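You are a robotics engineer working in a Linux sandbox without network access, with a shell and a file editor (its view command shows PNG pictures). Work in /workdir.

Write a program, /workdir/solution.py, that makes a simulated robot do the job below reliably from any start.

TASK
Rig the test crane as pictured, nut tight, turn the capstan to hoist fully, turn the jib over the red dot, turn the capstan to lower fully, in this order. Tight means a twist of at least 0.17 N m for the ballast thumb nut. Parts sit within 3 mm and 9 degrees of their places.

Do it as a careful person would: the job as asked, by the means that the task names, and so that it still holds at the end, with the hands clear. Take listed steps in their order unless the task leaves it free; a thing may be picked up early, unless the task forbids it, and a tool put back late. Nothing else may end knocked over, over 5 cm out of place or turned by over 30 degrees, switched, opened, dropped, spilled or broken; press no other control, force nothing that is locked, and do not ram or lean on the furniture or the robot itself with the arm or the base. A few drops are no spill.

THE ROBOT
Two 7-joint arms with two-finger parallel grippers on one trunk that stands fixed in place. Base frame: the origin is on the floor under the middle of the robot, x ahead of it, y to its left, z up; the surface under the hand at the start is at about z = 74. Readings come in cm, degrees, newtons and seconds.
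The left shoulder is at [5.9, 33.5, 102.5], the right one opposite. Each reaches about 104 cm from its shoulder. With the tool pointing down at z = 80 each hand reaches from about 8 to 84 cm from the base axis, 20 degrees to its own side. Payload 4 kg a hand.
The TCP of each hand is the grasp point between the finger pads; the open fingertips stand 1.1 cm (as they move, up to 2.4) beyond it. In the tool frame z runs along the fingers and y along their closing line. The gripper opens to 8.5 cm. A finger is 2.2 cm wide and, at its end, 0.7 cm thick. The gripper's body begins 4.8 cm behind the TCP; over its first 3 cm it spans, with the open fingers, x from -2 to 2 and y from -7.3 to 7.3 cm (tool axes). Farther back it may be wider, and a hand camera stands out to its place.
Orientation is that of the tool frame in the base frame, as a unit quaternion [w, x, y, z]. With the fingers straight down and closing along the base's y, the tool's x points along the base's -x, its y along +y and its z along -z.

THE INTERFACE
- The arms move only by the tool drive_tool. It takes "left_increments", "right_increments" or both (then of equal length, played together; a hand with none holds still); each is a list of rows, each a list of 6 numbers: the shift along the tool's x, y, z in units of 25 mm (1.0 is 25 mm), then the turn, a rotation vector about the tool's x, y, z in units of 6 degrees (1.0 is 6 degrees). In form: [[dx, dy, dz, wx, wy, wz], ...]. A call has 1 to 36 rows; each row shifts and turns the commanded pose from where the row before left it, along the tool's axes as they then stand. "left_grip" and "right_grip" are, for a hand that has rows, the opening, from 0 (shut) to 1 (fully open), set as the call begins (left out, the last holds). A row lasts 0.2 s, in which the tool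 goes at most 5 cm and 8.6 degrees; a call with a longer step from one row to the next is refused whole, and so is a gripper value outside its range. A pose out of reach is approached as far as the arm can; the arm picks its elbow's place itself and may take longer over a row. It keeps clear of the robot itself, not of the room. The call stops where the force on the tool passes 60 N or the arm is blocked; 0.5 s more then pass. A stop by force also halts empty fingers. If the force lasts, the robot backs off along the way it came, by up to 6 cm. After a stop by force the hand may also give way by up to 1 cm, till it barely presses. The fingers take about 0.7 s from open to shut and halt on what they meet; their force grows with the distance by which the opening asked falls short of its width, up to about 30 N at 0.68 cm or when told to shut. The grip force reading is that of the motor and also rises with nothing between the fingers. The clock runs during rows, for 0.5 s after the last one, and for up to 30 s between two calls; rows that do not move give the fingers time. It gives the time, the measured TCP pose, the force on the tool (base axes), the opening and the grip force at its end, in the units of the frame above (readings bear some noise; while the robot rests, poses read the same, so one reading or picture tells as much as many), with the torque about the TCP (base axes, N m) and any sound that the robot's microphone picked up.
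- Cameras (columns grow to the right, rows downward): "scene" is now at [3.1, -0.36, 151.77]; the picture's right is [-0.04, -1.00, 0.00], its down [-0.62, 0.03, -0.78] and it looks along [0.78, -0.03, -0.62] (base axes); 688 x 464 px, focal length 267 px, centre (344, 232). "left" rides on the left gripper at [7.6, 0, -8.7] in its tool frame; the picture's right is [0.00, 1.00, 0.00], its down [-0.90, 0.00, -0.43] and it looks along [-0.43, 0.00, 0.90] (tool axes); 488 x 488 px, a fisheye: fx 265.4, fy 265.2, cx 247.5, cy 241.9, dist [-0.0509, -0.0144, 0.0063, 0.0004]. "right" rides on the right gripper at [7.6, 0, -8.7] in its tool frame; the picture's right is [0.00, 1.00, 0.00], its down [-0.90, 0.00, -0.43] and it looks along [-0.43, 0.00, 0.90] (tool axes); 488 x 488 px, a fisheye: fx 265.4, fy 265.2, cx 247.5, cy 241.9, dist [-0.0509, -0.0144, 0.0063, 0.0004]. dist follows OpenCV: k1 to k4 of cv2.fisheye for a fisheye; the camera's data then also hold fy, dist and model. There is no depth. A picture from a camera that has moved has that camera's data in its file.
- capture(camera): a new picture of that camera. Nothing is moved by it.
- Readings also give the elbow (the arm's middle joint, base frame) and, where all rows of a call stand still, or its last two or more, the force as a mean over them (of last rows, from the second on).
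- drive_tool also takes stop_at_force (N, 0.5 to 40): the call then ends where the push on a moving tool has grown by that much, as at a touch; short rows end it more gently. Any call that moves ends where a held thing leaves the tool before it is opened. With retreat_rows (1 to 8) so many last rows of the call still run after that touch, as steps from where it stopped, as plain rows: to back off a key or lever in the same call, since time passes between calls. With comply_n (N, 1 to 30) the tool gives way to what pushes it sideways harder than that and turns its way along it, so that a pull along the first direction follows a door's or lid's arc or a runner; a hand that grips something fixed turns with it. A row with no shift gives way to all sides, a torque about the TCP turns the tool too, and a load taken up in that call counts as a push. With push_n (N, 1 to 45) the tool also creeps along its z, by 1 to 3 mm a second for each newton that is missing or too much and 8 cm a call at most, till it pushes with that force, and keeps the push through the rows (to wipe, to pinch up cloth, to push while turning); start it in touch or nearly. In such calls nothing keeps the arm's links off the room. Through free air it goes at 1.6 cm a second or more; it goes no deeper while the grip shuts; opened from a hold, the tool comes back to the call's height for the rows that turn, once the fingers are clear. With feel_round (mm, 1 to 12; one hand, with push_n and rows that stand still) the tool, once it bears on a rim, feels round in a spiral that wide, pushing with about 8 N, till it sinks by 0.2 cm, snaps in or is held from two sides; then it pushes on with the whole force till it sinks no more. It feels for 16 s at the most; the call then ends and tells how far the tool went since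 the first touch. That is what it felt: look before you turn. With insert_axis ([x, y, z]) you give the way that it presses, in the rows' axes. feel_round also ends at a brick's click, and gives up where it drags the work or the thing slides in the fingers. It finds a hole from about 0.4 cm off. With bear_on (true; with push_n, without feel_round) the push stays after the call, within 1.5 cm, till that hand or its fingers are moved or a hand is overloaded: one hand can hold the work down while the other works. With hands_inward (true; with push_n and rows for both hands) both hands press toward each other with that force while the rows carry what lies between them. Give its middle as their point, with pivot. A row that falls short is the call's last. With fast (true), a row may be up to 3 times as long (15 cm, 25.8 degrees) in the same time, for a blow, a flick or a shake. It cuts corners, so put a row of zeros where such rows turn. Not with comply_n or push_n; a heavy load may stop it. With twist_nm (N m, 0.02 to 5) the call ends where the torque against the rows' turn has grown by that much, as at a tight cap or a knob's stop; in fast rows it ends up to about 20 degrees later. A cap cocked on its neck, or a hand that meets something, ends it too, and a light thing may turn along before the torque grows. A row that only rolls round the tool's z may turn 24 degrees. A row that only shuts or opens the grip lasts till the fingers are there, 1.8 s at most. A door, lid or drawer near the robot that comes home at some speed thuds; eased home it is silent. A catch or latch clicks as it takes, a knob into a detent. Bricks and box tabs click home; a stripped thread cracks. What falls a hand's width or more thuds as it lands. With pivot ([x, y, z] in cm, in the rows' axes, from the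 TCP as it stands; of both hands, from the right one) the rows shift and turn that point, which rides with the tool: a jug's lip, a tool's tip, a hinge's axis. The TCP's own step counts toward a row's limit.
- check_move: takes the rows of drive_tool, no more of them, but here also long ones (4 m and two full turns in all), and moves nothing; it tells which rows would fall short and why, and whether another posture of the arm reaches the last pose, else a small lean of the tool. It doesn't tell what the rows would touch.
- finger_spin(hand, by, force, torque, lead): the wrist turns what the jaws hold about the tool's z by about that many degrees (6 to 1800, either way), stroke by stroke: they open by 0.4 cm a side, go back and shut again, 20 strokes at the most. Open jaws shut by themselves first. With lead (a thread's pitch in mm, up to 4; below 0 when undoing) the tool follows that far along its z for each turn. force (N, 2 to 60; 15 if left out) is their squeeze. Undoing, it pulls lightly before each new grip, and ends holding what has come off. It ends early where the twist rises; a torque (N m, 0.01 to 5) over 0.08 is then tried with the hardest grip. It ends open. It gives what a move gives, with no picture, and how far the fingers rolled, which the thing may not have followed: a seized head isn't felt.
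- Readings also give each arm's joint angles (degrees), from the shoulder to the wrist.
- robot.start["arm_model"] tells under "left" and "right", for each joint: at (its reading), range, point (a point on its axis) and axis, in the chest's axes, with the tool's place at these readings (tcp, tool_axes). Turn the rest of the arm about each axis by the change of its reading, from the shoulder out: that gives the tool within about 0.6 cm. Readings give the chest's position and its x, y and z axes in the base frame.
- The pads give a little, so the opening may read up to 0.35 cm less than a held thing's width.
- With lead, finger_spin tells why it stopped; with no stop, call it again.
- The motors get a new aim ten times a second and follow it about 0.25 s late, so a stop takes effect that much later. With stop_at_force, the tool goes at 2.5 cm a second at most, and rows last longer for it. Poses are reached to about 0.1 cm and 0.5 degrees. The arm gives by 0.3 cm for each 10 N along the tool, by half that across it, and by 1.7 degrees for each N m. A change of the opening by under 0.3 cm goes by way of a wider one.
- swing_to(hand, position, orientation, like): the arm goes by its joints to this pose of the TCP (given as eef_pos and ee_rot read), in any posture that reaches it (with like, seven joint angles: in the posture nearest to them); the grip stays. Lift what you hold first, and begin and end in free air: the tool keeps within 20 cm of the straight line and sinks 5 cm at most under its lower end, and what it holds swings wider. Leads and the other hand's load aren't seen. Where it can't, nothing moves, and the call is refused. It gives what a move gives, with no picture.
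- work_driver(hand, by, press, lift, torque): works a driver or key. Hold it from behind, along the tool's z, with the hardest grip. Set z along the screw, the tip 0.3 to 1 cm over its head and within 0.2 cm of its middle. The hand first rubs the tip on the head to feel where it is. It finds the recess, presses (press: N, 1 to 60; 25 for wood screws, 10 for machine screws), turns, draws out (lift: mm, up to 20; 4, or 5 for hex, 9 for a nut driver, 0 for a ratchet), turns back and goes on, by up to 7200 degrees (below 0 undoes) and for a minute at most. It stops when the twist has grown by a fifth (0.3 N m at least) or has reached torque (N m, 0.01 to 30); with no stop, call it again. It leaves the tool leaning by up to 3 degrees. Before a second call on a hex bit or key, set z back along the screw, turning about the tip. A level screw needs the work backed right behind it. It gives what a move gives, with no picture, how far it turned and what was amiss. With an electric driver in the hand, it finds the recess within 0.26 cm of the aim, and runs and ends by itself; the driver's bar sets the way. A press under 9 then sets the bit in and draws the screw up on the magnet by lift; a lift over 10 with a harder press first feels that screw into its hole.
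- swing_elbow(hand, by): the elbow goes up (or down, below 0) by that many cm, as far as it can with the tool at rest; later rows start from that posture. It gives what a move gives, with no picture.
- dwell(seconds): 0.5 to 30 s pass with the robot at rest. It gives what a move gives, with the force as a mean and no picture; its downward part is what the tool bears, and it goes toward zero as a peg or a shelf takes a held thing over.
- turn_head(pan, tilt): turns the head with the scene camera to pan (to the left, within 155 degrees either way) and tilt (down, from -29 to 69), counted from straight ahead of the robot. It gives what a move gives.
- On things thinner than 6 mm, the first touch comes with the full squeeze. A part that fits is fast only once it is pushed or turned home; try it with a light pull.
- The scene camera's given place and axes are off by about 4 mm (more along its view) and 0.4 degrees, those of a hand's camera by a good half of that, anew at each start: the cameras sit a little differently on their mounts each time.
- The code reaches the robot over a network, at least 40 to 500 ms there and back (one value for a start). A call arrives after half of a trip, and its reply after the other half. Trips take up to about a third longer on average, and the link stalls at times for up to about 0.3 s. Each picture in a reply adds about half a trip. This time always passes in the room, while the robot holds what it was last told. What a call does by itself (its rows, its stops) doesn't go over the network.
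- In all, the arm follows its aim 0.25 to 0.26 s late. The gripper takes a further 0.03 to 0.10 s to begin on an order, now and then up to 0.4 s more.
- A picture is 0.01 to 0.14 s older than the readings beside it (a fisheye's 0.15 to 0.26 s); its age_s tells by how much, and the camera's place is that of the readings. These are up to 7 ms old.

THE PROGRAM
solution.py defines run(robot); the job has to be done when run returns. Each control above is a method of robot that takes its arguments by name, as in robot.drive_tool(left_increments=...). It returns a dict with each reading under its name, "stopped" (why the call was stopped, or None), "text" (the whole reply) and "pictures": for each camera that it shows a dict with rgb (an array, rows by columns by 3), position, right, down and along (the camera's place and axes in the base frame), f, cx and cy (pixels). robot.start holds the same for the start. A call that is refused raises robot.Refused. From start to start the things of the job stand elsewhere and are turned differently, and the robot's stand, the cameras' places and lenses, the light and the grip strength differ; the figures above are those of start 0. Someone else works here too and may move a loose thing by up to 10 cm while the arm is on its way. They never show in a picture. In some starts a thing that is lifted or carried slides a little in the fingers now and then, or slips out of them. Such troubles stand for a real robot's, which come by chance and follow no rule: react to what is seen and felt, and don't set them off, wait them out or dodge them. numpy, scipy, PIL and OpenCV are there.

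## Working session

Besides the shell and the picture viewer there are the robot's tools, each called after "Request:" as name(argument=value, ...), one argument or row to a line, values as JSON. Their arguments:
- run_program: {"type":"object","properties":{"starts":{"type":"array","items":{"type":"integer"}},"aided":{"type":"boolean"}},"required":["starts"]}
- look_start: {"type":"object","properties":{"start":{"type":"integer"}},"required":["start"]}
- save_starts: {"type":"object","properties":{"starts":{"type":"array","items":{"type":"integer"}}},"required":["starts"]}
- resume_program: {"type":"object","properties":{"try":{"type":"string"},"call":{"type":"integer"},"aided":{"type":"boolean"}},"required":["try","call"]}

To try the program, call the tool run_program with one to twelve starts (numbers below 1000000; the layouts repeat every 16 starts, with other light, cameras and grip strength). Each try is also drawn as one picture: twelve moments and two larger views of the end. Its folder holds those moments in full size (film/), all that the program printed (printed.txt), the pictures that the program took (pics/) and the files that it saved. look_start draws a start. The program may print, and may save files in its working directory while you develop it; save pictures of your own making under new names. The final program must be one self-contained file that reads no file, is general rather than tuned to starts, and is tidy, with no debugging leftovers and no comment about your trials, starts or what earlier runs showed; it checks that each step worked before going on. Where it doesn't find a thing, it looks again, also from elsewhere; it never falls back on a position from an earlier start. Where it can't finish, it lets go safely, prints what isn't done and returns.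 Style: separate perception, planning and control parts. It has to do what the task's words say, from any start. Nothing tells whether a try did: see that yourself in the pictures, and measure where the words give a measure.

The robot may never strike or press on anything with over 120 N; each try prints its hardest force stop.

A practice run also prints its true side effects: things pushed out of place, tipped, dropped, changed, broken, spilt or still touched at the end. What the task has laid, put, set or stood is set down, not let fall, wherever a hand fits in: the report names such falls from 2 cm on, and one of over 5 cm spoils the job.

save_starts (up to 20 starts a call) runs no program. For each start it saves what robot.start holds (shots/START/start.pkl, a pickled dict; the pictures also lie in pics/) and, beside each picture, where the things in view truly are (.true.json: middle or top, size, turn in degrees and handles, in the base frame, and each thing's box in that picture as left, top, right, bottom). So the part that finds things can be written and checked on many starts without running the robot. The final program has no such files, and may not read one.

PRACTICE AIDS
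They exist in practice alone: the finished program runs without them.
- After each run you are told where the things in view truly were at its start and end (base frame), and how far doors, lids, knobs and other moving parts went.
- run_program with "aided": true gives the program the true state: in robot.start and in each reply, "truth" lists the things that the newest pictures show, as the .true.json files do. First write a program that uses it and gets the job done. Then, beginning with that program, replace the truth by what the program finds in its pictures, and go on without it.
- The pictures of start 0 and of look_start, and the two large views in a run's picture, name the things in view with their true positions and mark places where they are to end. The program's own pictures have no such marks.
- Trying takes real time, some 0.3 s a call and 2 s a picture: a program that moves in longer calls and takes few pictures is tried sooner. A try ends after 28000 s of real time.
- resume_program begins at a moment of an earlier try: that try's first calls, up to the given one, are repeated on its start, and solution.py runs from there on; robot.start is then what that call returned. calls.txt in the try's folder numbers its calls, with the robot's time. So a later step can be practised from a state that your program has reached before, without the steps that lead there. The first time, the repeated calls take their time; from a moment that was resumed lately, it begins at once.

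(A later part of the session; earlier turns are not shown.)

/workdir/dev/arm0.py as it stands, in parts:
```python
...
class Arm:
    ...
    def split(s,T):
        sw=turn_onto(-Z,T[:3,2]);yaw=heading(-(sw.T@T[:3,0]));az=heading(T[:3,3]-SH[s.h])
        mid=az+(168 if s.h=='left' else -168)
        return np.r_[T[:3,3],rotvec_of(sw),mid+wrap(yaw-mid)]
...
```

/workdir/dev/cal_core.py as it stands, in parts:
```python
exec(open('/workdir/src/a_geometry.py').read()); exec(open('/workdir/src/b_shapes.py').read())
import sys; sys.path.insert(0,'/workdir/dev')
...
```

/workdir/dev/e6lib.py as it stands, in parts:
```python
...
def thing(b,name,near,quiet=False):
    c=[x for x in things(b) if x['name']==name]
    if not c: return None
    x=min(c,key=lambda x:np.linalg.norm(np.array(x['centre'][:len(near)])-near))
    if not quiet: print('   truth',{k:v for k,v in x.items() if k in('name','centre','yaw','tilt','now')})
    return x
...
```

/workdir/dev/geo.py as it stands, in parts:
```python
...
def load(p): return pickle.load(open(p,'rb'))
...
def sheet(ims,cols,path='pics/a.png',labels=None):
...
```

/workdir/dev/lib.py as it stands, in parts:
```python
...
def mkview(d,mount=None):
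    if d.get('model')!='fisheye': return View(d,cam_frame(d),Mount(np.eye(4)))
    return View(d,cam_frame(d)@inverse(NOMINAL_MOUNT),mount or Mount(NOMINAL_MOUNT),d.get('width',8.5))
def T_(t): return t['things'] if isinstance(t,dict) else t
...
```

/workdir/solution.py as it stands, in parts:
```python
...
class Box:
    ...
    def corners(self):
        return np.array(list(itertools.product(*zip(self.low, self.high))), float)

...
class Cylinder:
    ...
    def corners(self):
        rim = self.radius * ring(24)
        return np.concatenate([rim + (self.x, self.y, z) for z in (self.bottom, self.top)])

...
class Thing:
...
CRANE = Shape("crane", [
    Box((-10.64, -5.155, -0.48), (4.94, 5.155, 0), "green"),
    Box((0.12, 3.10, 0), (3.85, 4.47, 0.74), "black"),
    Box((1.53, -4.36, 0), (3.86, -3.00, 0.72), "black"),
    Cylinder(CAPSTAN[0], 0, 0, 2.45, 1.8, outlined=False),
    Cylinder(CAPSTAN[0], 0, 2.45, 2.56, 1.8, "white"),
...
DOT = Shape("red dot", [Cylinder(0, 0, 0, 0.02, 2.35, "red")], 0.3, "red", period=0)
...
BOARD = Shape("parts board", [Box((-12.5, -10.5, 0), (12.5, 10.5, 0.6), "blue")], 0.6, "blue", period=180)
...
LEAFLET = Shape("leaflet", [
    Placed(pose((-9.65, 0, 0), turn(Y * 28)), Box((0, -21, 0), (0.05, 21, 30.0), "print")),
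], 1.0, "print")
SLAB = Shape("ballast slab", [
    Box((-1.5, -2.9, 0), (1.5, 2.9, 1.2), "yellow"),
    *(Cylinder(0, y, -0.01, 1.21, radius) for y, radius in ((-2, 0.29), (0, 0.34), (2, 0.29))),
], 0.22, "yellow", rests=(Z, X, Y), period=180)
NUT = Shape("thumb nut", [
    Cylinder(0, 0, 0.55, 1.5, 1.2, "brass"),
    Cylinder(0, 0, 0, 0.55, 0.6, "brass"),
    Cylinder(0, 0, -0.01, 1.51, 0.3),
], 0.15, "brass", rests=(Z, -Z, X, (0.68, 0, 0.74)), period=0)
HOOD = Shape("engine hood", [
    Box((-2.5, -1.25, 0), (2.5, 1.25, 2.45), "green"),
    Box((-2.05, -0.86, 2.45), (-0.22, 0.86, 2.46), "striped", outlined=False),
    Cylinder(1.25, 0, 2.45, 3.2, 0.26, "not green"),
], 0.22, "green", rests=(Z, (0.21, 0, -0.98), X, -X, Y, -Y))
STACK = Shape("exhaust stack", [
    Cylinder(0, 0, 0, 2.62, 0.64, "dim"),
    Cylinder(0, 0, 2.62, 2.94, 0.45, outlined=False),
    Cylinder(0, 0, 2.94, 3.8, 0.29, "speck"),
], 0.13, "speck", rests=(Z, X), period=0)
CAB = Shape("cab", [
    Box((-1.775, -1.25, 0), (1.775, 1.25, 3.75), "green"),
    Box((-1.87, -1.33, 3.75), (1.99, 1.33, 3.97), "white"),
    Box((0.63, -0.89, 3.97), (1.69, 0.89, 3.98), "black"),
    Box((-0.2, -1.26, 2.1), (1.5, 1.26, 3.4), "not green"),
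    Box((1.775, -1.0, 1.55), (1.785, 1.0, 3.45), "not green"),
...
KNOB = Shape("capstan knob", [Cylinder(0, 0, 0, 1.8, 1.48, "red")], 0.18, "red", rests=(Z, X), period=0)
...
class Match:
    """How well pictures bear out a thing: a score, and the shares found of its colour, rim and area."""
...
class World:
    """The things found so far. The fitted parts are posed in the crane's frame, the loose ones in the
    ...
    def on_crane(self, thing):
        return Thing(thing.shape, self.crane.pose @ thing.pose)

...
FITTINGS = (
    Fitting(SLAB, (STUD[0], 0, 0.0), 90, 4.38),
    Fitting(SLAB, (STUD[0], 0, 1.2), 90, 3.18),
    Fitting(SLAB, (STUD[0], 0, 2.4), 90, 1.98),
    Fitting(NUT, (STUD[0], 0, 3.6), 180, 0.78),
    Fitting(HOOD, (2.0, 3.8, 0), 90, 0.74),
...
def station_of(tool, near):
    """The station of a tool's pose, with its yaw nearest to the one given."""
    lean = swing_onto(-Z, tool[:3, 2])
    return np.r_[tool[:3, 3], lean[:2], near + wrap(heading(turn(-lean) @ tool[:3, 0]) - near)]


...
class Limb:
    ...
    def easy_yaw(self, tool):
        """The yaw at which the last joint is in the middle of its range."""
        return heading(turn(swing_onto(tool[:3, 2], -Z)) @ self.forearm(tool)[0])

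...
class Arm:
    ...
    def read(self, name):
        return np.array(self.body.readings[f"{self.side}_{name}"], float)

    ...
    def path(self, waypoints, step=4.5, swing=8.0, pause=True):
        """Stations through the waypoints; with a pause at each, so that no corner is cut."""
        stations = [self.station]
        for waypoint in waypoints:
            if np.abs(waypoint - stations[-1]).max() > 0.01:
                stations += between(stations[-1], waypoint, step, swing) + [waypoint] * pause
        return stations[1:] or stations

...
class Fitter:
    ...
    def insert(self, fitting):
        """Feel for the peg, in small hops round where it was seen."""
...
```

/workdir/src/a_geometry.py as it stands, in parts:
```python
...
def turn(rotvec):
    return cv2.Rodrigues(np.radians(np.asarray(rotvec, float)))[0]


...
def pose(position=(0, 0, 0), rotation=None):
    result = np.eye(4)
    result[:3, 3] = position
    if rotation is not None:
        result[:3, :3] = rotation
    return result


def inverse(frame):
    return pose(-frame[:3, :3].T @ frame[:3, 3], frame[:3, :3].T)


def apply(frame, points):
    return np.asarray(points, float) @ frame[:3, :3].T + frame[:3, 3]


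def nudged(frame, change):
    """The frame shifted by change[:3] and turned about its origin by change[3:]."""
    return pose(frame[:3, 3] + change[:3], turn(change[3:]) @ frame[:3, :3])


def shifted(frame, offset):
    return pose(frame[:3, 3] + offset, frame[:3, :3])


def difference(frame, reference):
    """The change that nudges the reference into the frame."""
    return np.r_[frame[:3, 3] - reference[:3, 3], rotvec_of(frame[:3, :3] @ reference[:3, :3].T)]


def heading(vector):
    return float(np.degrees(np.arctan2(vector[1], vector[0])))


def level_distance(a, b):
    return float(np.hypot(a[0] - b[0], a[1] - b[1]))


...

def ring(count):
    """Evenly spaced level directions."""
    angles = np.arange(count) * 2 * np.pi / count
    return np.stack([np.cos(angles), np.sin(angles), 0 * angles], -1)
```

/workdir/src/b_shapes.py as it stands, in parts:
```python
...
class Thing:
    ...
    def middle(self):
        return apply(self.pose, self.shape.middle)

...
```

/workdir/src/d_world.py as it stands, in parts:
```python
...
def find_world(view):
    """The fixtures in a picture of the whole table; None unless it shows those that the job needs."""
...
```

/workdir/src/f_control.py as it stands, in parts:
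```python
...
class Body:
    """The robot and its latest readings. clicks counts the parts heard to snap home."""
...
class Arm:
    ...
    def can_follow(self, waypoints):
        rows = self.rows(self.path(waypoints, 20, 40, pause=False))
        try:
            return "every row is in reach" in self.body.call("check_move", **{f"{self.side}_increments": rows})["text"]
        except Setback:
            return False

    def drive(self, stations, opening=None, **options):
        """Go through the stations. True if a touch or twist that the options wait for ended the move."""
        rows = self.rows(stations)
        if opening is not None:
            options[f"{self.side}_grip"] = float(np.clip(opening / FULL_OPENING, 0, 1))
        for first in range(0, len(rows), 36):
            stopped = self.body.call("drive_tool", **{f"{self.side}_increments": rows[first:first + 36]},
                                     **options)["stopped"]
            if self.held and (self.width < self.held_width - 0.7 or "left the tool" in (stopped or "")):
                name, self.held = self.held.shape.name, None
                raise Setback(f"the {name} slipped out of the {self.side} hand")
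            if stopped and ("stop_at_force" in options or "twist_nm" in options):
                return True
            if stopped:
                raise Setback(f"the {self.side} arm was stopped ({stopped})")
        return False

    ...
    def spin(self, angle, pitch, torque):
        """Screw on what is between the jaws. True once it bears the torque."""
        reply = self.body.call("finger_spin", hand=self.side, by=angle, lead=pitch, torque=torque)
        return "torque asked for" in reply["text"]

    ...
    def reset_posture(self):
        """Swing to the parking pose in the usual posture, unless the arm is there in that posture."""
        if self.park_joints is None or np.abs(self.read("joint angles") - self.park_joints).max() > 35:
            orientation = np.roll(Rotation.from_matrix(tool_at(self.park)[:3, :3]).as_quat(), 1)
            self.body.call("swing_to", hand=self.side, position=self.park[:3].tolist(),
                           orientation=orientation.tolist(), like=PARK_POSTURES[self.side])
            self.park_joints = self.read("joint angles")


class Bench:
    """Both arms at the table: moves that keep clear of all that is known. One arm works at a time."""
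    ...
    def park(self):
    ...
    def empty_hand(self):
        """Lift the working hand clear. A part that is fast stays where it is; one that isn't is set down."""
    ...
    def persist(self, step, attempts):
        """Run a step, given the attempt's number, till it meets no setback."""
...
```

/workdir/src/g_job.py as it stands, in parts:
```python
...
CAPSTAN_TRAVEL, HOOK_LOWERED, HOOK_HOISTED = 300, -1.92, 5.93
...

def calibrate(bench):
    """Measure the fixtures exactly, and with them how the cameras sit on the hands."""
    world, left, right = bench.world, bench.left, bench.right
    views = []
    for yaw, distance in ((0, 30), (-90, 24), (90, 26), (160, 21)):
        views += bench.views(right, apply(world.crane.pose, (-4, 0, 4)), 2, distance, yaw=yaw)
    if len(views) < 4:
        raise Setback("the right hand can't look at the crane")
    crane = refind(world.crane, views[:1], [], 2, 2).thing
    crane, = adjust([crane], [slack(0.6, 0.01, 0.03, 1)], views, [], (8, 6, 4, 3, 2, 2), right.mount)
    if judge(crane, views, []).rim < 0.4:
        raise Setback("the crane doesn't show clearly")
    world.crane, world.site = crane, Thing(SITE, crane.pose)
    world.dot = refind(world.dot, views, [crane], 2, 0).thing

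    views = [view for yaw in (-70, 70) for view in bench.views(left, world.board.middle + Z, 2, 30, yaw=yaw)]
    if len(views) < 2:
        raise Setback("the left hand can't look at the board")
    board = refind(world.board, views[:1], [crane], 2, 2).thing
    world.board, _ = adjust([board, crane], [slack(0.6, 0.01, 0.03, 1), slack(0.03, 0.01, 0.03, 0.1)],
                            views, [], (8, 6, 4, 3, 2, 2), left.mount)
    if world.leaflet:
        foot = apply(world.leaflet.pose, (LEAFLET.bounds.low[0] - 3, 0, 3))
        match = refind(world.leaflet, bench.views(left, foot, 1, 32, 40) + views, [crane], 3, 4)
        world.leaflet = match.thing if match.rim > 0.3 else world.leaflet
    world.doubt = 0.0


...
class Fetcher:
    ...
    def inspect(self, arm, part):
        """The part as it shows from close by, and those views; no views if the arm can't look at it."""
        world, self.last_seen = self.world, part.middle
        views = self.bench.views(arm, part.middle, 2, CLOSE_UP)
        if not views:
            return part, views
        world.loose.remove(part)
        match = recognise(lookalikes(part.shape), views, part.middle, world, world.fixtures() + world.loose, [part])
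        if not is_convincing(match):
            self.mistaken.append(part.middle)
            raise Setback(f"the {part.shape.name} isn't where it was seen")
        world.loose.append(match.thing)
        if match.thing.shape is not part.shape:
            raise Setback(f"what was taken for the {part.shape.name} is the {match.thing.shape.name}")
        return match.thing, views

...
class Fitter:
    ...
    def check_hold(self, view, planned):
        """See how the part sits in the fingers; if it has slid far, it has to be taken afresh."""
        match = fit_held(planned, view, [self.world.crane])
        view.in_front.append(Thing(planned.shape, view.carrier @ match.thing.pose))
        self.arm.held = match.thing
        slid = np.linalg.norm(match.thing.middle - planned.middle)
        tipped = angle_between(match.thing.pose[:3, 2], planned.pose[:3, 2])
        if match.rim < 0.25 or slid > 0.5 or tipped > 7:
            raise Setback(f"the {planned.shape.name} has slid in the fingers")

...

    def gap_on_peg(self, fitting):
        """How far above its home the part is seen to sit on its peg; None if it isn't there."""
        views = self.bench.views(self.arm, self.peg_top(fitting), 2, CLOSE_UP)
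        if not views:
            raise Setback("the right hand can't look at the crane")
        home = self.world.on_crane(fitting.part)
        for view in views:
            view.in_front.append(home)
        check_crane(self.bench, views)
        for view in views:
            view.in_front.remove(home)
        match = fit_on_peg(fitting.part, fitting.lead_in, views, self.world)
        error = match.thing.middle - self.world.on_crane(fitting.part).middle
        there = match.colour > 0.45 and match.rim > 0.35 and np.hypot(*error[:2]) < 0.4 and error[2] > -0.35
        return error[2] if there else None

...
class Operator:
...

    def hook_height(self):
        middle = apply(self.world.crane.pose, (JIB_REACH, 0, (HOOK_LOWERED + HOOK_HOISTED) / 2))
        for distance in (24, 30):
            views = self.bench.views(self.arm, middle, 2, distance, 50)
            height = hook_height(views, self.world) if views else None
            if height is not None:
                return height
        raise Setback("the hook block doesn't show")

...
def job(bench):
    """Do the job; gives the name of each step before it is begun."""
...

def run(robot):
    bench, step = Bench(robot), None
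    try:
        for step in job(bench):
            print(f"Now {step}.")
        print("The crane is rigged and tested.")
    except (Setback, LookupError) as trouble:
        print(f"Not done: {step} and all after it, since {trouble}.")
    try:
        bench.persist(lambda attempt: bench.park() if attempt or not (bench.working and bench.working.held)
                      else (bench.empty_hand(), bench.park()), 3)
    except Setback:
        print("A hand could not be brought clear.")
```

```bash
cd /workdir && python - <<'E'
import pickle, json
s=pickle.load(open('shots/0/start.pkl','rb'))
for k,v in s.items():
    if k=='pictures':
        print(k,{c:{kk:(vv if kk!='rgb' else vv.shape) for kk,vv in p.items()} for c,p in v.items()})
    elif k=='text': print(k,v[:300])
    else: print(k,v)
print(json.dumps(json.load(open('shots/0/pics/000_scene.true.json')))[:3000])
E
```

```text
stopped None
text clock: 0.0
left_eef_pos: [48.3, 24.9, 101.65]
left_ee_rot: [0.0, 0.0, 1.0, 0.0]
left_contact_force: [0.9, -0.5, 0.3]
left_wrist_torque: [-0.03, 0.02, -0.04]
left_gripper_width: 8.54
left_gripper_force: 0.1
left_joint angles: [-7.4, 20.4, -25.3, 89.2, 9.0, 72.4, 160.7]
left_elbow: [20.25, 35.36, 142.
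clock 0.0
left_eef_pos [48.3, 24.9, 101.65]
left_ee_rot [0.0, 0.0, 1.0, 0.0]
left_contact_force [0.9, -0.5, 0.3]
left_wrist_torque [-0.03, 0.02, -0.04]
left_gripper_width 8.54
left_gripper_force 0.1
left_joint angles [-7.4, 20.4, -25.3, 89.2, 9.0, 72.4, 160.7]
left_elbow [20.25, 35.36, 142.09]
right_eef_pos [51.22, -18.11, 102.04]
right_ee_rot [0.0, 0.0, 1.0, 0.0]
right_contact_force [-0.3, 0.1, -0.8]
right_wrist_torque [-0.03, -0.02, -0.03]
right_gripper_width 8.5
right_gripper_force 0.0
right_joint angles [-9.3, 31.0, -46.0, 79.3, 22.2, 78.9, 143.1]
right_elbow [26.87, -37.31, 138.59]
chest position [0.02, -0.01, 102.48]
chest axes [[1.0, 0.0, 0.0], [0.0, 1.0, 0.0], [0.0, 0.0, 1.0]]
head pan, tilt [-2.3, 38.4]
pictures {'scene': {'position': array([  3.1 ,  -0.36, 151.77]), 'right': array([-0.0409, -0.9992,  0.    ]), 'down': array([-0.6201,  0.0254, -0.7841]), 'along': array([ 0.7835, -0.0321, -0.6206]), 'f': 267.0, 'cx': 344.0, 'cy': 232.0, 'age_s': 0.03, 'rgb': (464, 688, 3)}, 'right': {'position': array([ 43.74, -17.99, 110.8 ]), 'right': array([ 6.e-04,  1.e+00, -9.e-04]), 'down': array([ 9.026e-01, -2.000e-04,  4.303e-01]), 'along': array([ 0.4303, -0.0011, -0.9026]), 'f': 265.4, 'cx': 247.5, 'cy': 241.9, 'fy': 265.2, 'dist': array([-0.0509, -0.0144,  0.0063,  0.0004]), 'model': 'fisheye', 'age_s': 0.217, 'rgb': (488, 488, 3)}, 'left': {'position': array([ 40.8 ,  25.02, 110.47]), 'right': array([ 2.e-04,  1.e+00, -9.e-04]), 'down': array([9.027e-01, 2.000e-04, 4.303e-01]), 'along': array([ 4.303e-01, -9.000e-04, -9.027e-01]), 'f': 265.4, 'cx': 247.5, 'cy': 241.9, 'fy': 265.2, 'dist': array([-0.0509, -0.0144,  0.0063,  0.0004]), 'model': 'fisheye', 'age_s': 0.208, 'rgb': (488, 488, 3)}}
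arm_model {'left': {'at': [-7.35, 20.4, -25.32, 89.22, 8.99, 72.4, 160.7], 'range': [[-175.0, 175.0], [-126.0, 126.0], [-175.0, 175.0], [2.0, 145.0], [-175.0, 175.0], [-117.0, 117.0], [-175.0, 175.0]], 'point': [[6.0, 33.0, -12.84], [5.93, 33.53, 0.0], [13.12, 35.1, 19.72], [20.21, 35.44, 39.53], [38.79, 28.26, 33.33], [48.31, 24.91, 30.12], [48.3, 24.89, 13.38]], 'axis': [[0.0, 0.0, -1.0], [-0.1279, 0.9918, 0.0], [0.3457, 0.0446, 0.9373], [0.2819, 0.9478, -0.1491], [0.8996, -0.3151, -0.3023], [0.3306, 0.9438, 0.0], [0.0, 0.0, -1.0]], 'slides': [False, False, False, False, False, False, False], 'tcp': [48.3, 24.89, -0.83], 'tool_axes': [[-1.0, 0.0, 0.0], [0.0, 1.0, 0.0], [0.0, 0.0, -1.0]]}, 'right': {'at': [-9.25, 31.0, -46.02, 79.3, 22.19, 78.91, 143.15], 'range': [[-175.0, 175.0], [-126.0, 126.0], [-175.0, 175.0], [2.0, 145.0], [-175.0, 175.0], [-117.0, 117.0], [-175.0, 175.0]], 'point': [[6.0, -33.0, -12.84], [5.91, -33.53, 0.0], [16.5, -35.9, 18.03], [26.88, -37.14, 36.3], [42.93, -24.38, 32.53], [51.24, -18.13, 30.5], [51.23, -18.11, 13.75]], 'axis': [[0.0, 0.0, 1.0], [0.1607, 0.987, 0.0], [-0.5083, 0.0828, -0.8572], [-0.4972, 0.7845, 0.3706], [-0.7853, -0.5885, 0.1922], [-0.5997, 0.8002, -0.0001], [-0.0001, 0.0, 1.0]], 'slides': [False, False, False, False, False, False, False], 'tcp': [51.23, -18.11, -0.45], 'tool_axes': [[-1.0, 0.0, -0.0001], [0.0, 1.0, 0.0], [0.0001, 0.0, -1.0]]}}
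{"time_s": 0.0, "things": [{"name": "ballast slab", "centre": [70.3, 23.1, 75.2], "size": [3.0, 5.8, 1.2], "yaw": -77.0, "tilt": 0, "foot_top_z": [74.6, 75.8], "box": [269, 275, 279, 290]}, {"name": "ballast slab", "centre": [78.9, 13.3, 75.1], "size": [3.0, 5.8, 1.2], "yaw": 43.0, "tilt": 10, "foot_top_z": [74.0, 76.3], "box": [294, 259, 311, 270]}, {"name": "ballast slab", "centre": [61.4, 22.7, 75.2], "size": [3.0, 5.8, 1.2], "yaw": -125.0, "tilt": 0, "foot_top_z": [74.6, 75.8], "box": [262, 293, 280, 311]}, {"name": "ballast thumb nut", "centre": [54.7, 16.5, 75.3], "size": [2.4, 2.4, 1.5], "yaw": -48.0, "tilt": 0, "foot_top_z": [74.6, 76.1], "box": [283, 313, 291, 322]}, {"name": "engine hood", "centre": [77.4, 23.6, 76.2], "size": [5.0, 2.6, 3.2], "yaw": -2.0, "tilt": 0, "foot_top_z": [74.6, 77.8], "box": [271, 261, 280, 274]}, {"name": "exhaust stack", "centre": [67.6, 17.0, 76.5], "size": [1.3, 1.3, 3.8], "yaw": -147.0, "tilt": 0, "foot_top_z": [74.6, 78.4]}, {"name": "crane cab", "centre": [54.3, 23.8, 76.6], "size": [3.9, 2.7, 4.0], "yaw": -95.0, "tilt": 0, "foot_top_z": [74.6, 78.5], "box": [255, 310, 271, 325]}, {"name": "capstan knob", "centre": [50.2, 8.2, 74.9], "size": [3.0, 3.0, 1.8], "yaw": -119.0, "tilt": 0, "foot_top_z": [74.0, 75.8], "box": [307, 324, 317, 336]}, {"name": "capstan", "centre": [62.5, -14.1, 82.1], "moves": "turns", "axis": [0.0, 0.0, -1.0], "pivot": [62.5, -14.1, 80.7], "now": -0.0, "shut_open": [0.0, 300.0], "box": [372, 276, 383, 289]}, {"name": "jib", "centre": [62.5, -18.4, 83.7], "moves": "turns", "axis": [0.0, 0.0, 1.0], "pivot": [62.5, -17.5, 80.7], "now": 0.0, "shut_open": [0.0, 170.0], "box": [355, 240, 443, 299]}, {"name": "hook block", "centre": [62.5, -32.3, 80.0], "moves": "slides", "axis": [0.0, 0.0, 1.0], "now": -0.0, "shut_open":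 [-0.1, 8.2], "box": [426, 268, 435, 292]}, {"name": "crane test site", "centre": [66.0, -17.5, 77.0], "size": [35.0, 27.0, 6.0], "yaw": -90.0, "tilt": 0, "foot_top_z": [74.0, 80.0], "box": [336, 260, 444, 324]}, {"name": "crane parts board", "centre": [66.0, 14.5, 74.7], "size": [21.0, 25.0, 1.4], "yaw": -90.0, "tilt": 0, "foot_top_z": [74.0, 75.4], "box": [263, 266, 326, 324]}, {"name": "yellow duster", "centre": [58.5, 55.8, 75.6], "corners": [[48.6, 49.3, 74.4], [49.9, 44.5, 75.7], [67.7, 65.5, 75.8], [61.6, 64.6, 74.1]], "top_z": 78.8, "box": [147, 289, 197, 342]}, {"name": "blue club t-shirt", "centre": [60.5, -51.5, 77.1], "corners": [[51.0, -53.9, 77.3], [68.8, -60.2, 76.0], [71.8, -45.9, 74.2], [51.9, -40.4, 74.1]], "top_z": 84.4, "box": [452, 271, 516, 321]}, {"name": "blue bench towel", "centre": [44.5, 59.0, 75.6], "corners": [[36.9, 54.8, 75.7], [47.8, 49.5, 76.5], [55.6, 62.6, 74.3], [49.4, 74.1, 74.1]], "top_z": 79.2, "box": [97, 322, 173, 382]}]}
```

```bash
cd /workdir && export OMP_NUM_THREADS=1 OPENBLAS_NUM_THREADS=1 && cat > dev/t_world.py <<'E'
from lib import *
for p in sorted(glob.glob('runs/007_start*/scene.pkl'))+sorted(glob.glob('runs/011_start*/scene.pkl')):
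    try: d=geo.load(p)
    except Exception as e: print(p,e); continue
    v=mkview(d); t0=time.time(); w=find_world(v)
    if not w: print(p,'NONE'); continue
    tr={t['name']:t for t in T_(d['truth'])} if 'truth' in d else {}
    print(p,'%.1fs'%(time.time()-t0),'crane',w.crane.pose[:3,3].round(1),round(heading(w.crane.pose[:3,0])),'true',tr.get('jib',{}).get('pivot'),'dot',apply(inverse(w.crane.pose),w.dot.middle).round(1),'board',w.board.middle.round(1),'leaf',w.leaflet and w.leaflet.middle.round(1))
E
python dev/t_world.py
```

```text
runs/007_start10/scene.pkl 2.5s crane [ 61.9 -17.9  80.7] -91 true [62.5, -17.5, 80.7] dot [-7.4 12.9 -5.4] board [65.9 14.  74.3] leaf [90.7 -4.  87.2]
runs/007_start11/scene.pkl 3.8s crane [ 62.8 -27.6  80.7] -90 true [62.5, -27.5, 80.7] dot [-7.4 13.  -5.4] board [66.5  4.6 74.3] leaf [ 92.8 -10.7  87.2]
runs/007_start13/scene.pkl 3.0s crane [ 63.3 -12.2  80.7] -90 true [62.5, -12.5, 80.7] dot [-7.5 13.  -5.4] board [66.8 19.6 74.3] leaf [92.   4.  87.2]
runs/007_start4/scene.pkl 3.1s crane [ 57.6 -22.9  80.7] -90 true [57.5, -22.5, 80.7] dot [-7.4 13.  -5.4] board [61.2  9.3 74.3] leaf [87.  -0.6 87.2]
runs/007_start7/scene.pkl 2.9s crane [ 62.  -11.5  80.7] -90 true [62.5, -12.5, 80.7] dot [-7.4 12.9 -5.4] board [66.1 20.6 74.3] leaf [92.5  6.7 87.2]
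runs/007_start8/scene.pkl 3.0s crane [ 58.1 -12.2  80.7] -89 true [57.5, -12.5, 80.7] dot [-7.2 13.  -5.4] board [61.6 19.8 74.3] leaf [84.8  6.7 87.2]
runs/007_start9/scene.pkl 2.9s crane [ 58.  -17.9  80.7] -90 true [57.5, -17.5, 80.7] dot [-7.4 13.  -5.4] board [61.6 14.2 74.3] leaf [85.1 -3.7 87.2]
runs/011_start4/scene.pkl NONE
runs/011_start52/scene.pkl 3.7s crane [ 56.5 -22.   80.7] 86 true [57.2, -22.6, 80.7] dot [  8.  -12.7  -5.4] board [60.7  9.8 74.3] leaf [86.2  0.1 87.2]
```

```bash
cd /workdir && cat > dev/undef.py <<'E'
import ast,sys,builtins,symtable
src=open(sys.argv[1]).read()
top=symtable.symtable(src,'s','exec')
g={s.get_name() for s in top.get_symbols() if s.is_assigned() or s.is_imported() or s.is_namespace()}
used=set()
def walk(t):
    for s in t.get_symbols():
        if s.is_referenced() and (s.is_global() or t is top):
            used.add(s.get_name())
            if s.get_name() not in g and not hasattr(builtins,s.get_name()): print('undefined',s.get_name(),t.get_name())
        if t.get_type()=='function' and s.is_local() and s.is_assigned() and not s.is_referenced() and not s.is_parameter() and s.get_name()!='_' and not any(s.get_name() in c.get_identifiers() for c in t.get_children()): print('unused local',s.get_name(),t.get_name())
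    for c in t.get_children(): walk(c)
walk(top)
print('unused globals',sorted(g-used))
tree=ast.parse(src)
attrs={n.attr for n in ast.walk(tree) if isinstance(n,ast.Attribute)}
for c in ast.walk(tree):
    if isinstance(c,ast.ClassDef):
        for f in c.body:
            if isinstance(f,ast.FunctionDef) and f.name not in attrs and not f.name.startswith('__'): print('unused method',c.name,f.name)
print('long lines',[i+1 for i,l in enumerate(src.splitlines()) if len(l)>120])
E
python dev/undef.py solution.py; cat dev/arm0.py | head -150
```

```text
unused local rim corners
unused local outside bare
unused local normals outline
unused local lines find_edges
unused local beside find_edges
unused local columns gather
unused local sums blobs
unused local least scan
unused local most scan
unused local home fit_on_peg
unused local tool headroom
unused local height route
unused local plumb fitting_options
unused local side placings
unused local axis start_thread
unused globals ['run']
long lines []
import pickle, time
DOWN=np.diag([-1.,1,-1])
SH={'left':np.array([5.9,33.5,102.5]),'right':np.array([5.9,-33.5,102.5])}
def tool(p,yaw,tilt=(0,0,0)): return pose(p,turn(tilt)@turn(Z*yaw)@DOWN)
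def tip(w): return min(2.39,1.07+np.sqrt(5.715**2-(w/2-.49)**2)-4.304)
class Bot:
    def __init__(s,robot):
        s.r=robot; s.last=robot.start; s.arms={h:Arm(s,h) for h in SH}; s.truth=robot.start.get('truth')
class Arm:
    def __init__(s,b,h):
        s.b=b;s.h=h;s.aim=s.now()
    def now(s):
        q=s.b.last[s.h+'_ee_rot'];return pose(s.b.last[s.h+'_eef_pos'],Rotation.from_quat(list(q[1:])+[q[0]]).as_matrix())
    def split(s,T):
        sw=turn_onto(-Z,T[:3,2]);yaw=heading(-(sw.T@T[:3,0]));az=heading(T[:3,3]-SH[s.h])
        mid=az+(168 if s.h=='left' else -168)
        return np.r_[T[:3,3],rotvec_of(sw),mid+wrap(yaw-mid)]
    def rows(s,Ts,step=4.5,rstep=8.0):
        out=[];cur=s.aim
        for T in Ts:
            a,b=s.split(cur),s.split(T)
            if not out:
                j=s.b.last[s.h+'_joint angles'][6];az=heading(cur[:3,3]-SH[s.h]);est=az+(j-170 if s.h=='right' else 170-j);a[6]=est+wrap(a[6]-est)
            n=max(1,int(np.ceil(max(np.linalg.norm((b-a)[:3])/step,(np.linalg.norm((b-a)[3:]))/rstep))))
            for i in range(1,n+1):
                c=a+(b-a)*i/n;N=tool(c[:3],c[6],c[3:6]);d=inverse(cur)@N
                out.append([float(v) for v in np.r_[d[:3,3]/2.5,rotvec_of(d)/6]]);cur=N
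        return out
    def show(s,tag,T=None):
        L=s.b.last;h=s.h;N=s.now()
        extra=[l for l in L['text'].split('\n') if not l.startswith(('left_','right_','chest','head pan','clock','left joints','right joints','truth'))]
        print('%.1f'%L['clock'],h[0],tag,N[:3,3].round(2).tolist(),'err',difference(N,T if T is not None else s.aim).round(2).tolist(),'F',L[h+'_contact_force'],'M',L[h+'_wrist_torque'],'w',L[h+'_gripper_width'],'j7',L[h+'_joint angles'][6],'|'.join(extra).replace('the force on the tool changed by as much as was asked; the commanded pose now lies on the row\'s line, as far along as the tool got','TOUCH')[:500])
    def drive(s,rows,width=None,**k):
        for i in range(0,len(rows),36):
            a={s.h+'_increments':rows[i:i+36]}
            if width is not None: a[s.h+'_grip']=float(np.clip(width/8.5,0,1))
            s.b.last=s.b.r.drive_tool(**a,**k)
            if s.b.last['stopped']: break
        return s.b.last
    def go(s,*Ts,width=None,step=4.5,rstep=8,hold=0,tag='go',**k):
        s.aim=s.now()
        s.drive(s.rows(Ts,step,rstep)+[[0]*6]*hold,width,**k)
        s.aim=Ts[-1]; s.show(tag)
        if s.b.last['stopped'] or np.linalg.norm(s.now()[:3,3]-s.aim[:3,3])>.8: s.aim=s.now()
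        return s.b.last['stopped']
    def settle(s,T,tol=.05,n=3):
        for i in range(n):
            e=difference(T,s.now())
            if np.linalg.norm(e[:2])<tol and np.linalg.norm(e[3:])<.6: break
            s.go(nudged(s.now(),e*np.array([1,1,0,1,1,1])*.6),tag='settle')
        s.show('settled',T)
    def grip(s,width):
        s.drive([[0]*6],width); s.show('grip')
    def push(s,n,rows=3,**k):
        s.drive([[0]*6]*rows,push_n=n,**k); s.show('push %s %s'%(n,k)); s.aim=s.now()
    def snap(s,name):
        r=s.b.r.capture(camera=s.h);d=dict(r['pictures'][s.h]);d['tool']=s.now();d['width']=s.b.last[s.h+'_gripper_width'];d['truth']=r.get('truth');s.b.truth=r.get('truth')
        pickle.dump(d,open(name+'.pkl','wb'));return d
def up(T,d): return shifted(T,Z*d)

def both(b,TL,TR):
    L,R=b.arms['left'],b.arms['right'];L.aim=L.now();R.aim=R.now()
    a,c=L.rows(TL),R.rows(TR);n=max(len(a),len(c));a+=[[0]*6]*(n-len(a));c+=[[0]*6]*(n-len(c))
    b.last=b.r.drive_tool(left_increments=a,right_increments=c)
```

```bash
cd /workdir && grep -n "scene" runs/011_start4/solution.py | tail -5; python - <<'E'
import sys; sys.path.insert(0,'dev')
import geo
geo.sheet([geo.load('runs/011_start%d/scene.pkl'%i)['rgb'] for i in (4,52)],2)
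E
```

```text
215:    for c in ['scene','left','right']:
263:    s=robot.capture(camera='scene');d=dict(s['pictures']['scene']);d['truth']=s['truth'];pickle.dump(d,open('scene.pkl','wb'))
```

View /workdir/pics/a.png

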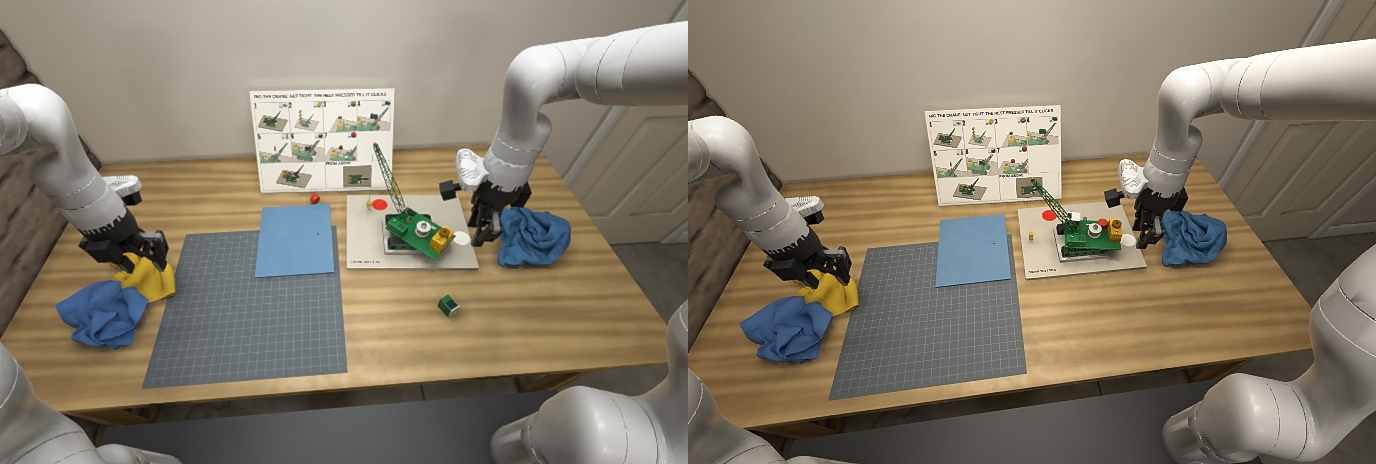

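```bash
cd /workdir && python - <<'E'
import re
s=open('src/g_job.py').read()
old=s[s.index('def run(robot):'):]
new='''def run(robot):
    bench, step = Bench(robot), None
    try:
        for step in job(bench):
            print(f"Now {step}.")
        print("The crane is rigged and tested.")
    except (Setback, LookupError) as trouble:
        print(f"Not done: {step} and all after it, since {trouble}.")
    bench.retire()
'''
open('src/g_job.py','w').write(s.replace(old,new))
s=open('src/f_control.py').read()
s+='''
    def retire(self):
        """Let go of what is still held, and bring the hand clear of the work."""
        try:
            if self.working and self.working.held:
                self.persist(lambda attempt: attempt or self.empty_hand(), 3)
            self.persist(lambda _: self.park(), 3)
        except Setback:
            print("A hand could not be brought clear.")
'''
open('src/f_control.py','w').write(s)
s=open('src/a_geometry.py').read().replace('\n\n\n\n\ndef ring','\n\n\ndef ring')
open('src/a_geometry.py','w').write(s)
E
cat > dev/hooks.py <<'E'


# ---- development hooks ----
import pickle, time, traceback, sys
_LOG = open("log.txt", "w", buffering=1)
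_REP = open("replies.pkl", "wb")
_S = {"n": 0, "truth": [], "pic": 0, "cpu": time.process_time(), "bench": None}
_NAMES = {"ballast slab": "ballast slab", "thumb nut": "ballast thumb nut", "engine hood": "engine hood",
          "exhaust stack": "exhaust stack", "cab": "crane cab", "capstan knob": "capstan knob", "crane": "jib",
          "parts board": "crane parts board"}
def _log(*a): print(*a, file=_LOG)
def _r(v, n=2): return np.round(np.asarray(v, float), n).tolist()
_print = print
def print(*a, **k):
    if "file" not in k: _print("#####", *a, file=_LOG); a = ("%.0f" % _S.get("clock", 0),) + a
    _print(*a, **k)
def _stack():
    names = []; f = sys._getframe(2)
    while f:
        n = f.f_code.co_name
        if n not in ("call", "_call", "<lambda>", "persist", "job", "run", "_run", "inner", "<module>", "drive", "<genexpr>", "_persist") and f.f_globals is globals(): names.append(n)
        f = f.f_back
    return ">".join(names[::-1][-4:])
_old_call = Body.call
def _call(self, control, **arguments):
    cpu = time.process_time() - _S["cpu"]
    try:
        reply = _old_call(self, control, **arguments)
    except Setback as e:
        pickle.dump((control, arguments, str(e)), _REP); _log("REFUSED", control, e); raise
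    _S["n"] += 1
    if not getattr(self.robot, "replay", 0): pickle.dump((control, arguments, dict(reply)), _REP); _REP.flush()
    if reply.get("truth"):
        t = reply["truth"]; _S["truth"] = t["things"] if isinstance(t, dict) else t
    _S["clock"] = self.readings["clock"]
    side = arguments.get("hand") or arguments.get("camera") or ("left" if "left_increments" in arguments else "right")
    extra = [l for l in reply["text"].split("\n") if l and not l.startswith(("left_", "right_", "chest", "head pan", "clock", "truth"))]
    extra = "|".join(extra).replace("the force on the tool changed by as much as was asked; the commanded pose now lies on the row's line, as far along as the tool got", "TOUCH")
    short = {k: (len(v) if "increments" in k else _r(v)) for k, v in arguments.items() if k not in ("hand", "camera", "like", "orientation")}
    line = "%d t=%.1f cpu=%.1f %s %s %s %s" % (_S["n"], _S["clock"], cpu, _stack(), control, side[0], " ".join("%s=%s" % (k.replace(side + "_", "")[:6], v) for k, v in short.items()))
    b = _S["bench"]
    if b and side in ("left", "right") and control not in ("check_move", "capture"):
        arm = getattr(b, side)
        line += " -> %s F%s M%s w%.2f j%s" % (_r(arm.station), _r(arm.read("contact_force"), 1), _r(arm.read("wrist_torque")), arm.width, [int(j) for j in arm.read("joint angles")])
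    if control == "capture": _S["pic"] += 1; extra = "PIC %d" % _S["pic"]
    _log(line, extra[:400])
    _S["cpu"] = time.process_time()
    return reply
Body.call = _call
def _thing(t):
    if t is None: return "None"
    s = "%s %s yaw %.1f tilt %.1f" % (t.shape.name, _r(t.pose[:3, 3] if t.shape.name == "crane" else t.middle), heading(t.pose[:3, 0]), t.tilt)
    c = [u for u in _S["truth"] if u["name"] == _NAMES.get(t.shape.name)]
    if c:
        key = "pivot" if t.shape.name == "crane" else "centre"; mine = t.pose[:3, 3] if key == "pivot" else t.middle
        u = min(c, key=lambda u: np.linalg.norm(mine - u[key]))
        s += " ERR %s tyaw %s ttilt %s" % (_r(mine - u[key]), u.get("yaw", u.get("now")), u.get("tilt"))
    return s
def _show(r, name, a):
    if isinstance(r, Match):
        t = Thing(r.thing.shape, a[1].carrier @ r.thing.pose) if name == "fit_held" else r.thing
        return "%s score %.1f col %.2f rim %.2f shown %.2f" % (_thing(t), r.score, r.colour, r.rim, r.shown) + (" HELD d%s" % _r(difference(r.thing.pose, a[0].pose)) if name == "fit_held" else "")
    if isinstance(r, Thing): return _thing(r)
    if isinstance(r, list): return " ; ".join(_show(x, name, a) for x in r)
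    return str(r)
def _wrap(name, owner=None):
    old = getattr(owner, name) if owner else globals()[name]
    def inner(*a, **k):
        r = old(*a, **k)
        if name != "judge" or sys._getframe(1).f_code.co_name in ("pick", "calibrate"): _log("   *", name, _show(r, name, a))
        return r
    setattr(owner, name, inner) if owner else globals().__setitem__(name, inner)
for _n in ("recognise", "fit_held", "refind", "fit_on_peg", "hook_height", "scan", "judge"): _wrap(_n)
for _n in ("lower", "engage", "gap_on_peg"): _wrap(_n, Fitter)
_old_init = Bench.__init__
def _init(self, robot): _old_init(self, robot); _S["bench"] = self
Bench.__init__ = _init
_old_run = run
def run(robot):
    if not getattr(robot, "replay", 0): pickle.dump(dict(robot.start), _REP)
    try:
        _old_run(robot)
    except Exception:
        print(traceback.format_exc()[-1500:])
    print("calls", _S["n"], "pics", _S["pic"], "cpu %.0f" % time.process_time())
E
cat > build.sh <<'E'
#!/bin/sh
cd /workdir
cat src/[a-g]_*.py > clean.py
if [ "$1" = dev ]; then cat clean.py dev/hooks.py > solution.py; else cp clean.py solution.py; fi
python dev/undef.py clean.py | grep -v "unused local"
E
chmod +x build.sh; ./build.sh dev
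cat > dev/mock.py <<'E'
"""kinematic mock: truth-based perception, crude contacts; tests flow and planners"""
import sys,os,pickle,json,time
os.makedirs('/tmp/mock',exist_ok=True); os.chdir('/tmp/mock')
exec(compile(open('/workdir/solution.py').read(),'solution.py','exec'))
NAMES={'ballast slab':SLAB,'ballast thumb nut':NUT,'engine hood':HOOD,'exhaust stack':STACK,'crane cab':CAB,'capstan knob':KNOB}
import glob
def layout(n):
    T={}
    for f in glob.glob('/workdir/shots/%d/pics/*.true.json'%n):
        for t in json.load(open(f))['things']: T[t['name'],tuple(t['centre'])]=t
    return list(T.values())
class Mock:
    replay=1
    class Refused(Exception): pass
    def __init__(s,n):
        s.start=pickle.load(open('/workdir/shots/%d/start.pkl'%n,'rb')); s.R=dict(s.start); L=layout(n)
        piv=[t for t in L if t['name']=='jib'][0]['pivot']; s.crane=pose(piv,turn(Z*-90))
        s.w=World(Thing(CRANE,s.crane),Thing(DOT,s.crane@pose((-7.4,12.85,-5.38))),Thing(BOARD,pose((piv[0]+3.5,piv[1]+32,74),turn(Z*-90))),Thing(LEAFLET,pose((piv[0]+27,piv[1]+17,74))))
        s.parts=[]
        for t in L:
            if t['name'] in NAMES:
                sh=NAMES[t['name']]; R=turn(Z*t['yaw'])
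                if t['tilt']>45: R=R@turn(Y*90)
                elif t['tilt']>0:
                    loc=apply(inverse(s.w.board.pose),t['centre']); k=int(abs(loc[1])-10.5>abs(loc[0])-12.5); out=s.w.board.pose[:3,k]*np.sign(loc[k])
                    R=turn(np.cross(Z,out)*t['tilt'])@R
                s.parts.append(Thing(sh,pose(np.array(t['centre'])-R@sh.middle,R)))
        s.T={h:pose(s.R[h+'_eef_pos'],Rotation.from_quat(np.roll(s.R[h+'_ee_rot'],-1)).as_matrix()) for h in('left','right')}
        s.held={}; s.cap=0; s.yaw={}
    def reply(s,stopped=None,text=''):
        b=_S['bench']
        for h,T in s.T.items():
            s.R[h+'_eef_pos']=T[:3,3]; s.R[h+'_ee_rot']=np.roll(Rotation.from_matrix(T[:3,:3]).as_quat(),1); s.R[h+'_contact_force']=[0,0,0]
            arm=getattr(b,h); e=arm.limb.easy_yaw(T); j=list(s.R[h+'_joint angles']); j[6]=arm.roll_sense*(station_of(T,e+arm.roll_sense*j[6])[5]-e)
            if abs(j[6])>175: _print('J7 OVER',h,j[6])
            s.R[h+'_joint angles']=j
        return {**s.R,'stopped':stopped,'text':text,'pictures':{c:None for c in('scene','left','right')}}
    def check_move(s,**k):
        rows=list(k.values())[0]; assert len(rows)<=36,len(rows)
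        return s.reply(text='every row is in reach')
    def swing_to(s,hand,position,orientation,like):
        s.T[hand]=pose(position,Rotation.from_quat(np.roll(orientation,-1)).as_matrix()); s.R[hand+'_joint angles']=list(like); return s.reply()
    def turn_head(s,**k): return s.reply()
    def dwell(s,**k): return s.reply()
    def capture(s,**k): return s.reply()
    def finger_spin(s,**k): return s.reply(text='torque asked for')
    def drive_tool(s,**k):
        h='left' if 'left_increments' in k else 'right'; rows=k[h+'_increments']; assert 1<=len(rows)<=36
        if h+'_grip' in k:
            w=k[h+'_grip']*8.5; p=min(s.parts,key=lambda p:np.linalg.norm(p.middle-s.T[h][:3,3])); H=inverse(s.T[h])@p.pose
            pw=np.ptp(apply(H,p.shape.corners)[:,1])
            if w<pw-.05 and np.linalg.norm(p.middle-s.T[h][:3,3])<3: s.held[h]=(p,H); w=pw
            else: s.held.pop(h,0)
            s.R[h+'_gripper_width']=w
        for r in rows:
            r=np.array(r); assert np.linalg.norm(r[:3])*2.5<=5 and np.linalg.norm(r[3:])*6<=8.6,r
            s.R['clock']+=.2
            N=s.T[h]@pose(r[:3]*2.5,turn(r[3:]*6))
            if h in s.held:
                p,H=s.held[h]; q=Thing(p.shape,N@H); loc=apply(inverse(s.crane),q.pose[:3,3]); dz=N[2,3]-s.T[h][2,3]
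                f=FITTINGS[min(7,len(s.w.fitted))]; on=level_distance(loc,f.home)<.3
                if 'twist_nm' in k:
                    c=s.cap+r[5]*6
                    if not 0<=c<=300: return s.reply('twist')
                    s.cap=c
                if 'stop_at_force' in k:
                    if dz<-1e-3 and (q.corners[:,2].min()<74-.05 or on and loc[2]<f.home[2]+(0 if f.shape is SLAB else .6)-.05): return s.reply('touch')
                    if dz>1e-3 and on and f.shape is NUT: return s.reply('touch')
                    if k['stop_at_force']==15: s.crane=nudged(s.crane,np.r_[0,0,0,0,0,-r[5]*6])
                if 'push_n' in k and on and f.shape is not NUT: N=shifted(N,Z*(f.home[2]-loc[2]))
                p.pose=N@H
            s.T[h]=N
        s.R['clock']+=.6
        return s.reply()
class V:
    def __init__(s,p,carrier,mount,width=None): s.carrier,s.mount,s.in_front=carrier,mount,[]
    eye=property(lambda s:(s.carrier@s.mount.frame)[:3,3])
View=V
Body.look=lambda s,a,b:None
find_world=lambda v:M.w
def refind(t,*a): return Match(Thing(t.shape,M.crane) if t.shape.name=='crane' else t,1,1,1,1)
adjust=lambda things,*a,**k:things
judge=lambda t,*a:Match(t,1,1,1,1)
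def scan(view,c,span,world,wanted): return [Thing(p.shape,p.pose) for p in M.parts if np.abs(p.middle-c)[:2].max()<span and p.middle[2]<79 and all(level_distance(p.middle,q.middle)>1.5 for q in world.loose)]
def recognise(sh,views,spot,*a):
    p=min(M.parts,key=lambda p:np.linalg.norm(p.middle-spot)); return Match(Thing(p.shape,p.pose),1,1,1,1)
fit_held=lambda held,*a:Match(held,1,1,1,1)
fit_on_peg=lambda part,l,v,w:Match(w.on_crane(part),1,1,1,1)
hook_height=lambda v,w:HOOK_LOWERED+M.cap/300*7.85
M=Mock(int(sys.argv[1])); _print(len(M.parts),'parts')
if len(sys.argv)>2: exec(sys.argv[2])
run(M)
E
export OMP_NUM_THREADS=1 OPENBLAS_NUM_THREADS=1; time python dev/mock.py 0
```

```text
unused globals ['run']
long lines []
8 parts
0 Now finding the crane.
J7 OVER left 176.74752615411347
J7 OVER right 176.70742765617018
51 Now fitting the ballast slab.
104 Now fitting the ballast slab.
158 Now fitting the ballast slab.
181 Setback: neither hand can get at the ballast slab.
201 Setback: neither hand can get at the ballast slab.
221 Setback: neither hand can get at the ballast slab.
241 Setback: neither hand can get at the ballast slab.
261 Setback: neither hand can get at the ballast slab.
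281 Setback: neither hand can get at the ballast slab.
301 Setback: neither hand can get at the ballast slab.
321 Setback: neither hand can get at the ballast slab.
341 Setback: neither hand can get at the ballast slab.
361 Setback: neither hand can get at the ballast slab.
361 Setback: neither hand can get at the ballast slab.
373 Setback: the right hand didn't get a proper hold of the ballast slab.
385 Setback: the right hand didn't get a proper hold of the ballast slab.
397 Setback: the right hand didn't get a proper hold of the ballast slab.
409 Setback: the right hand didn't get a proper hold of the ballast slab.
421 Setback: the right hand didn't get a proper hold of the ballast slab.
421 Not done: fitting the ballast slab and all after it, since the right hand didn't get a proper hold of the ballast slab.
425 calls 374 pics 87 cpu 25
real	0m25.729s
user	0m24.519s
sys	0m0.328s
```

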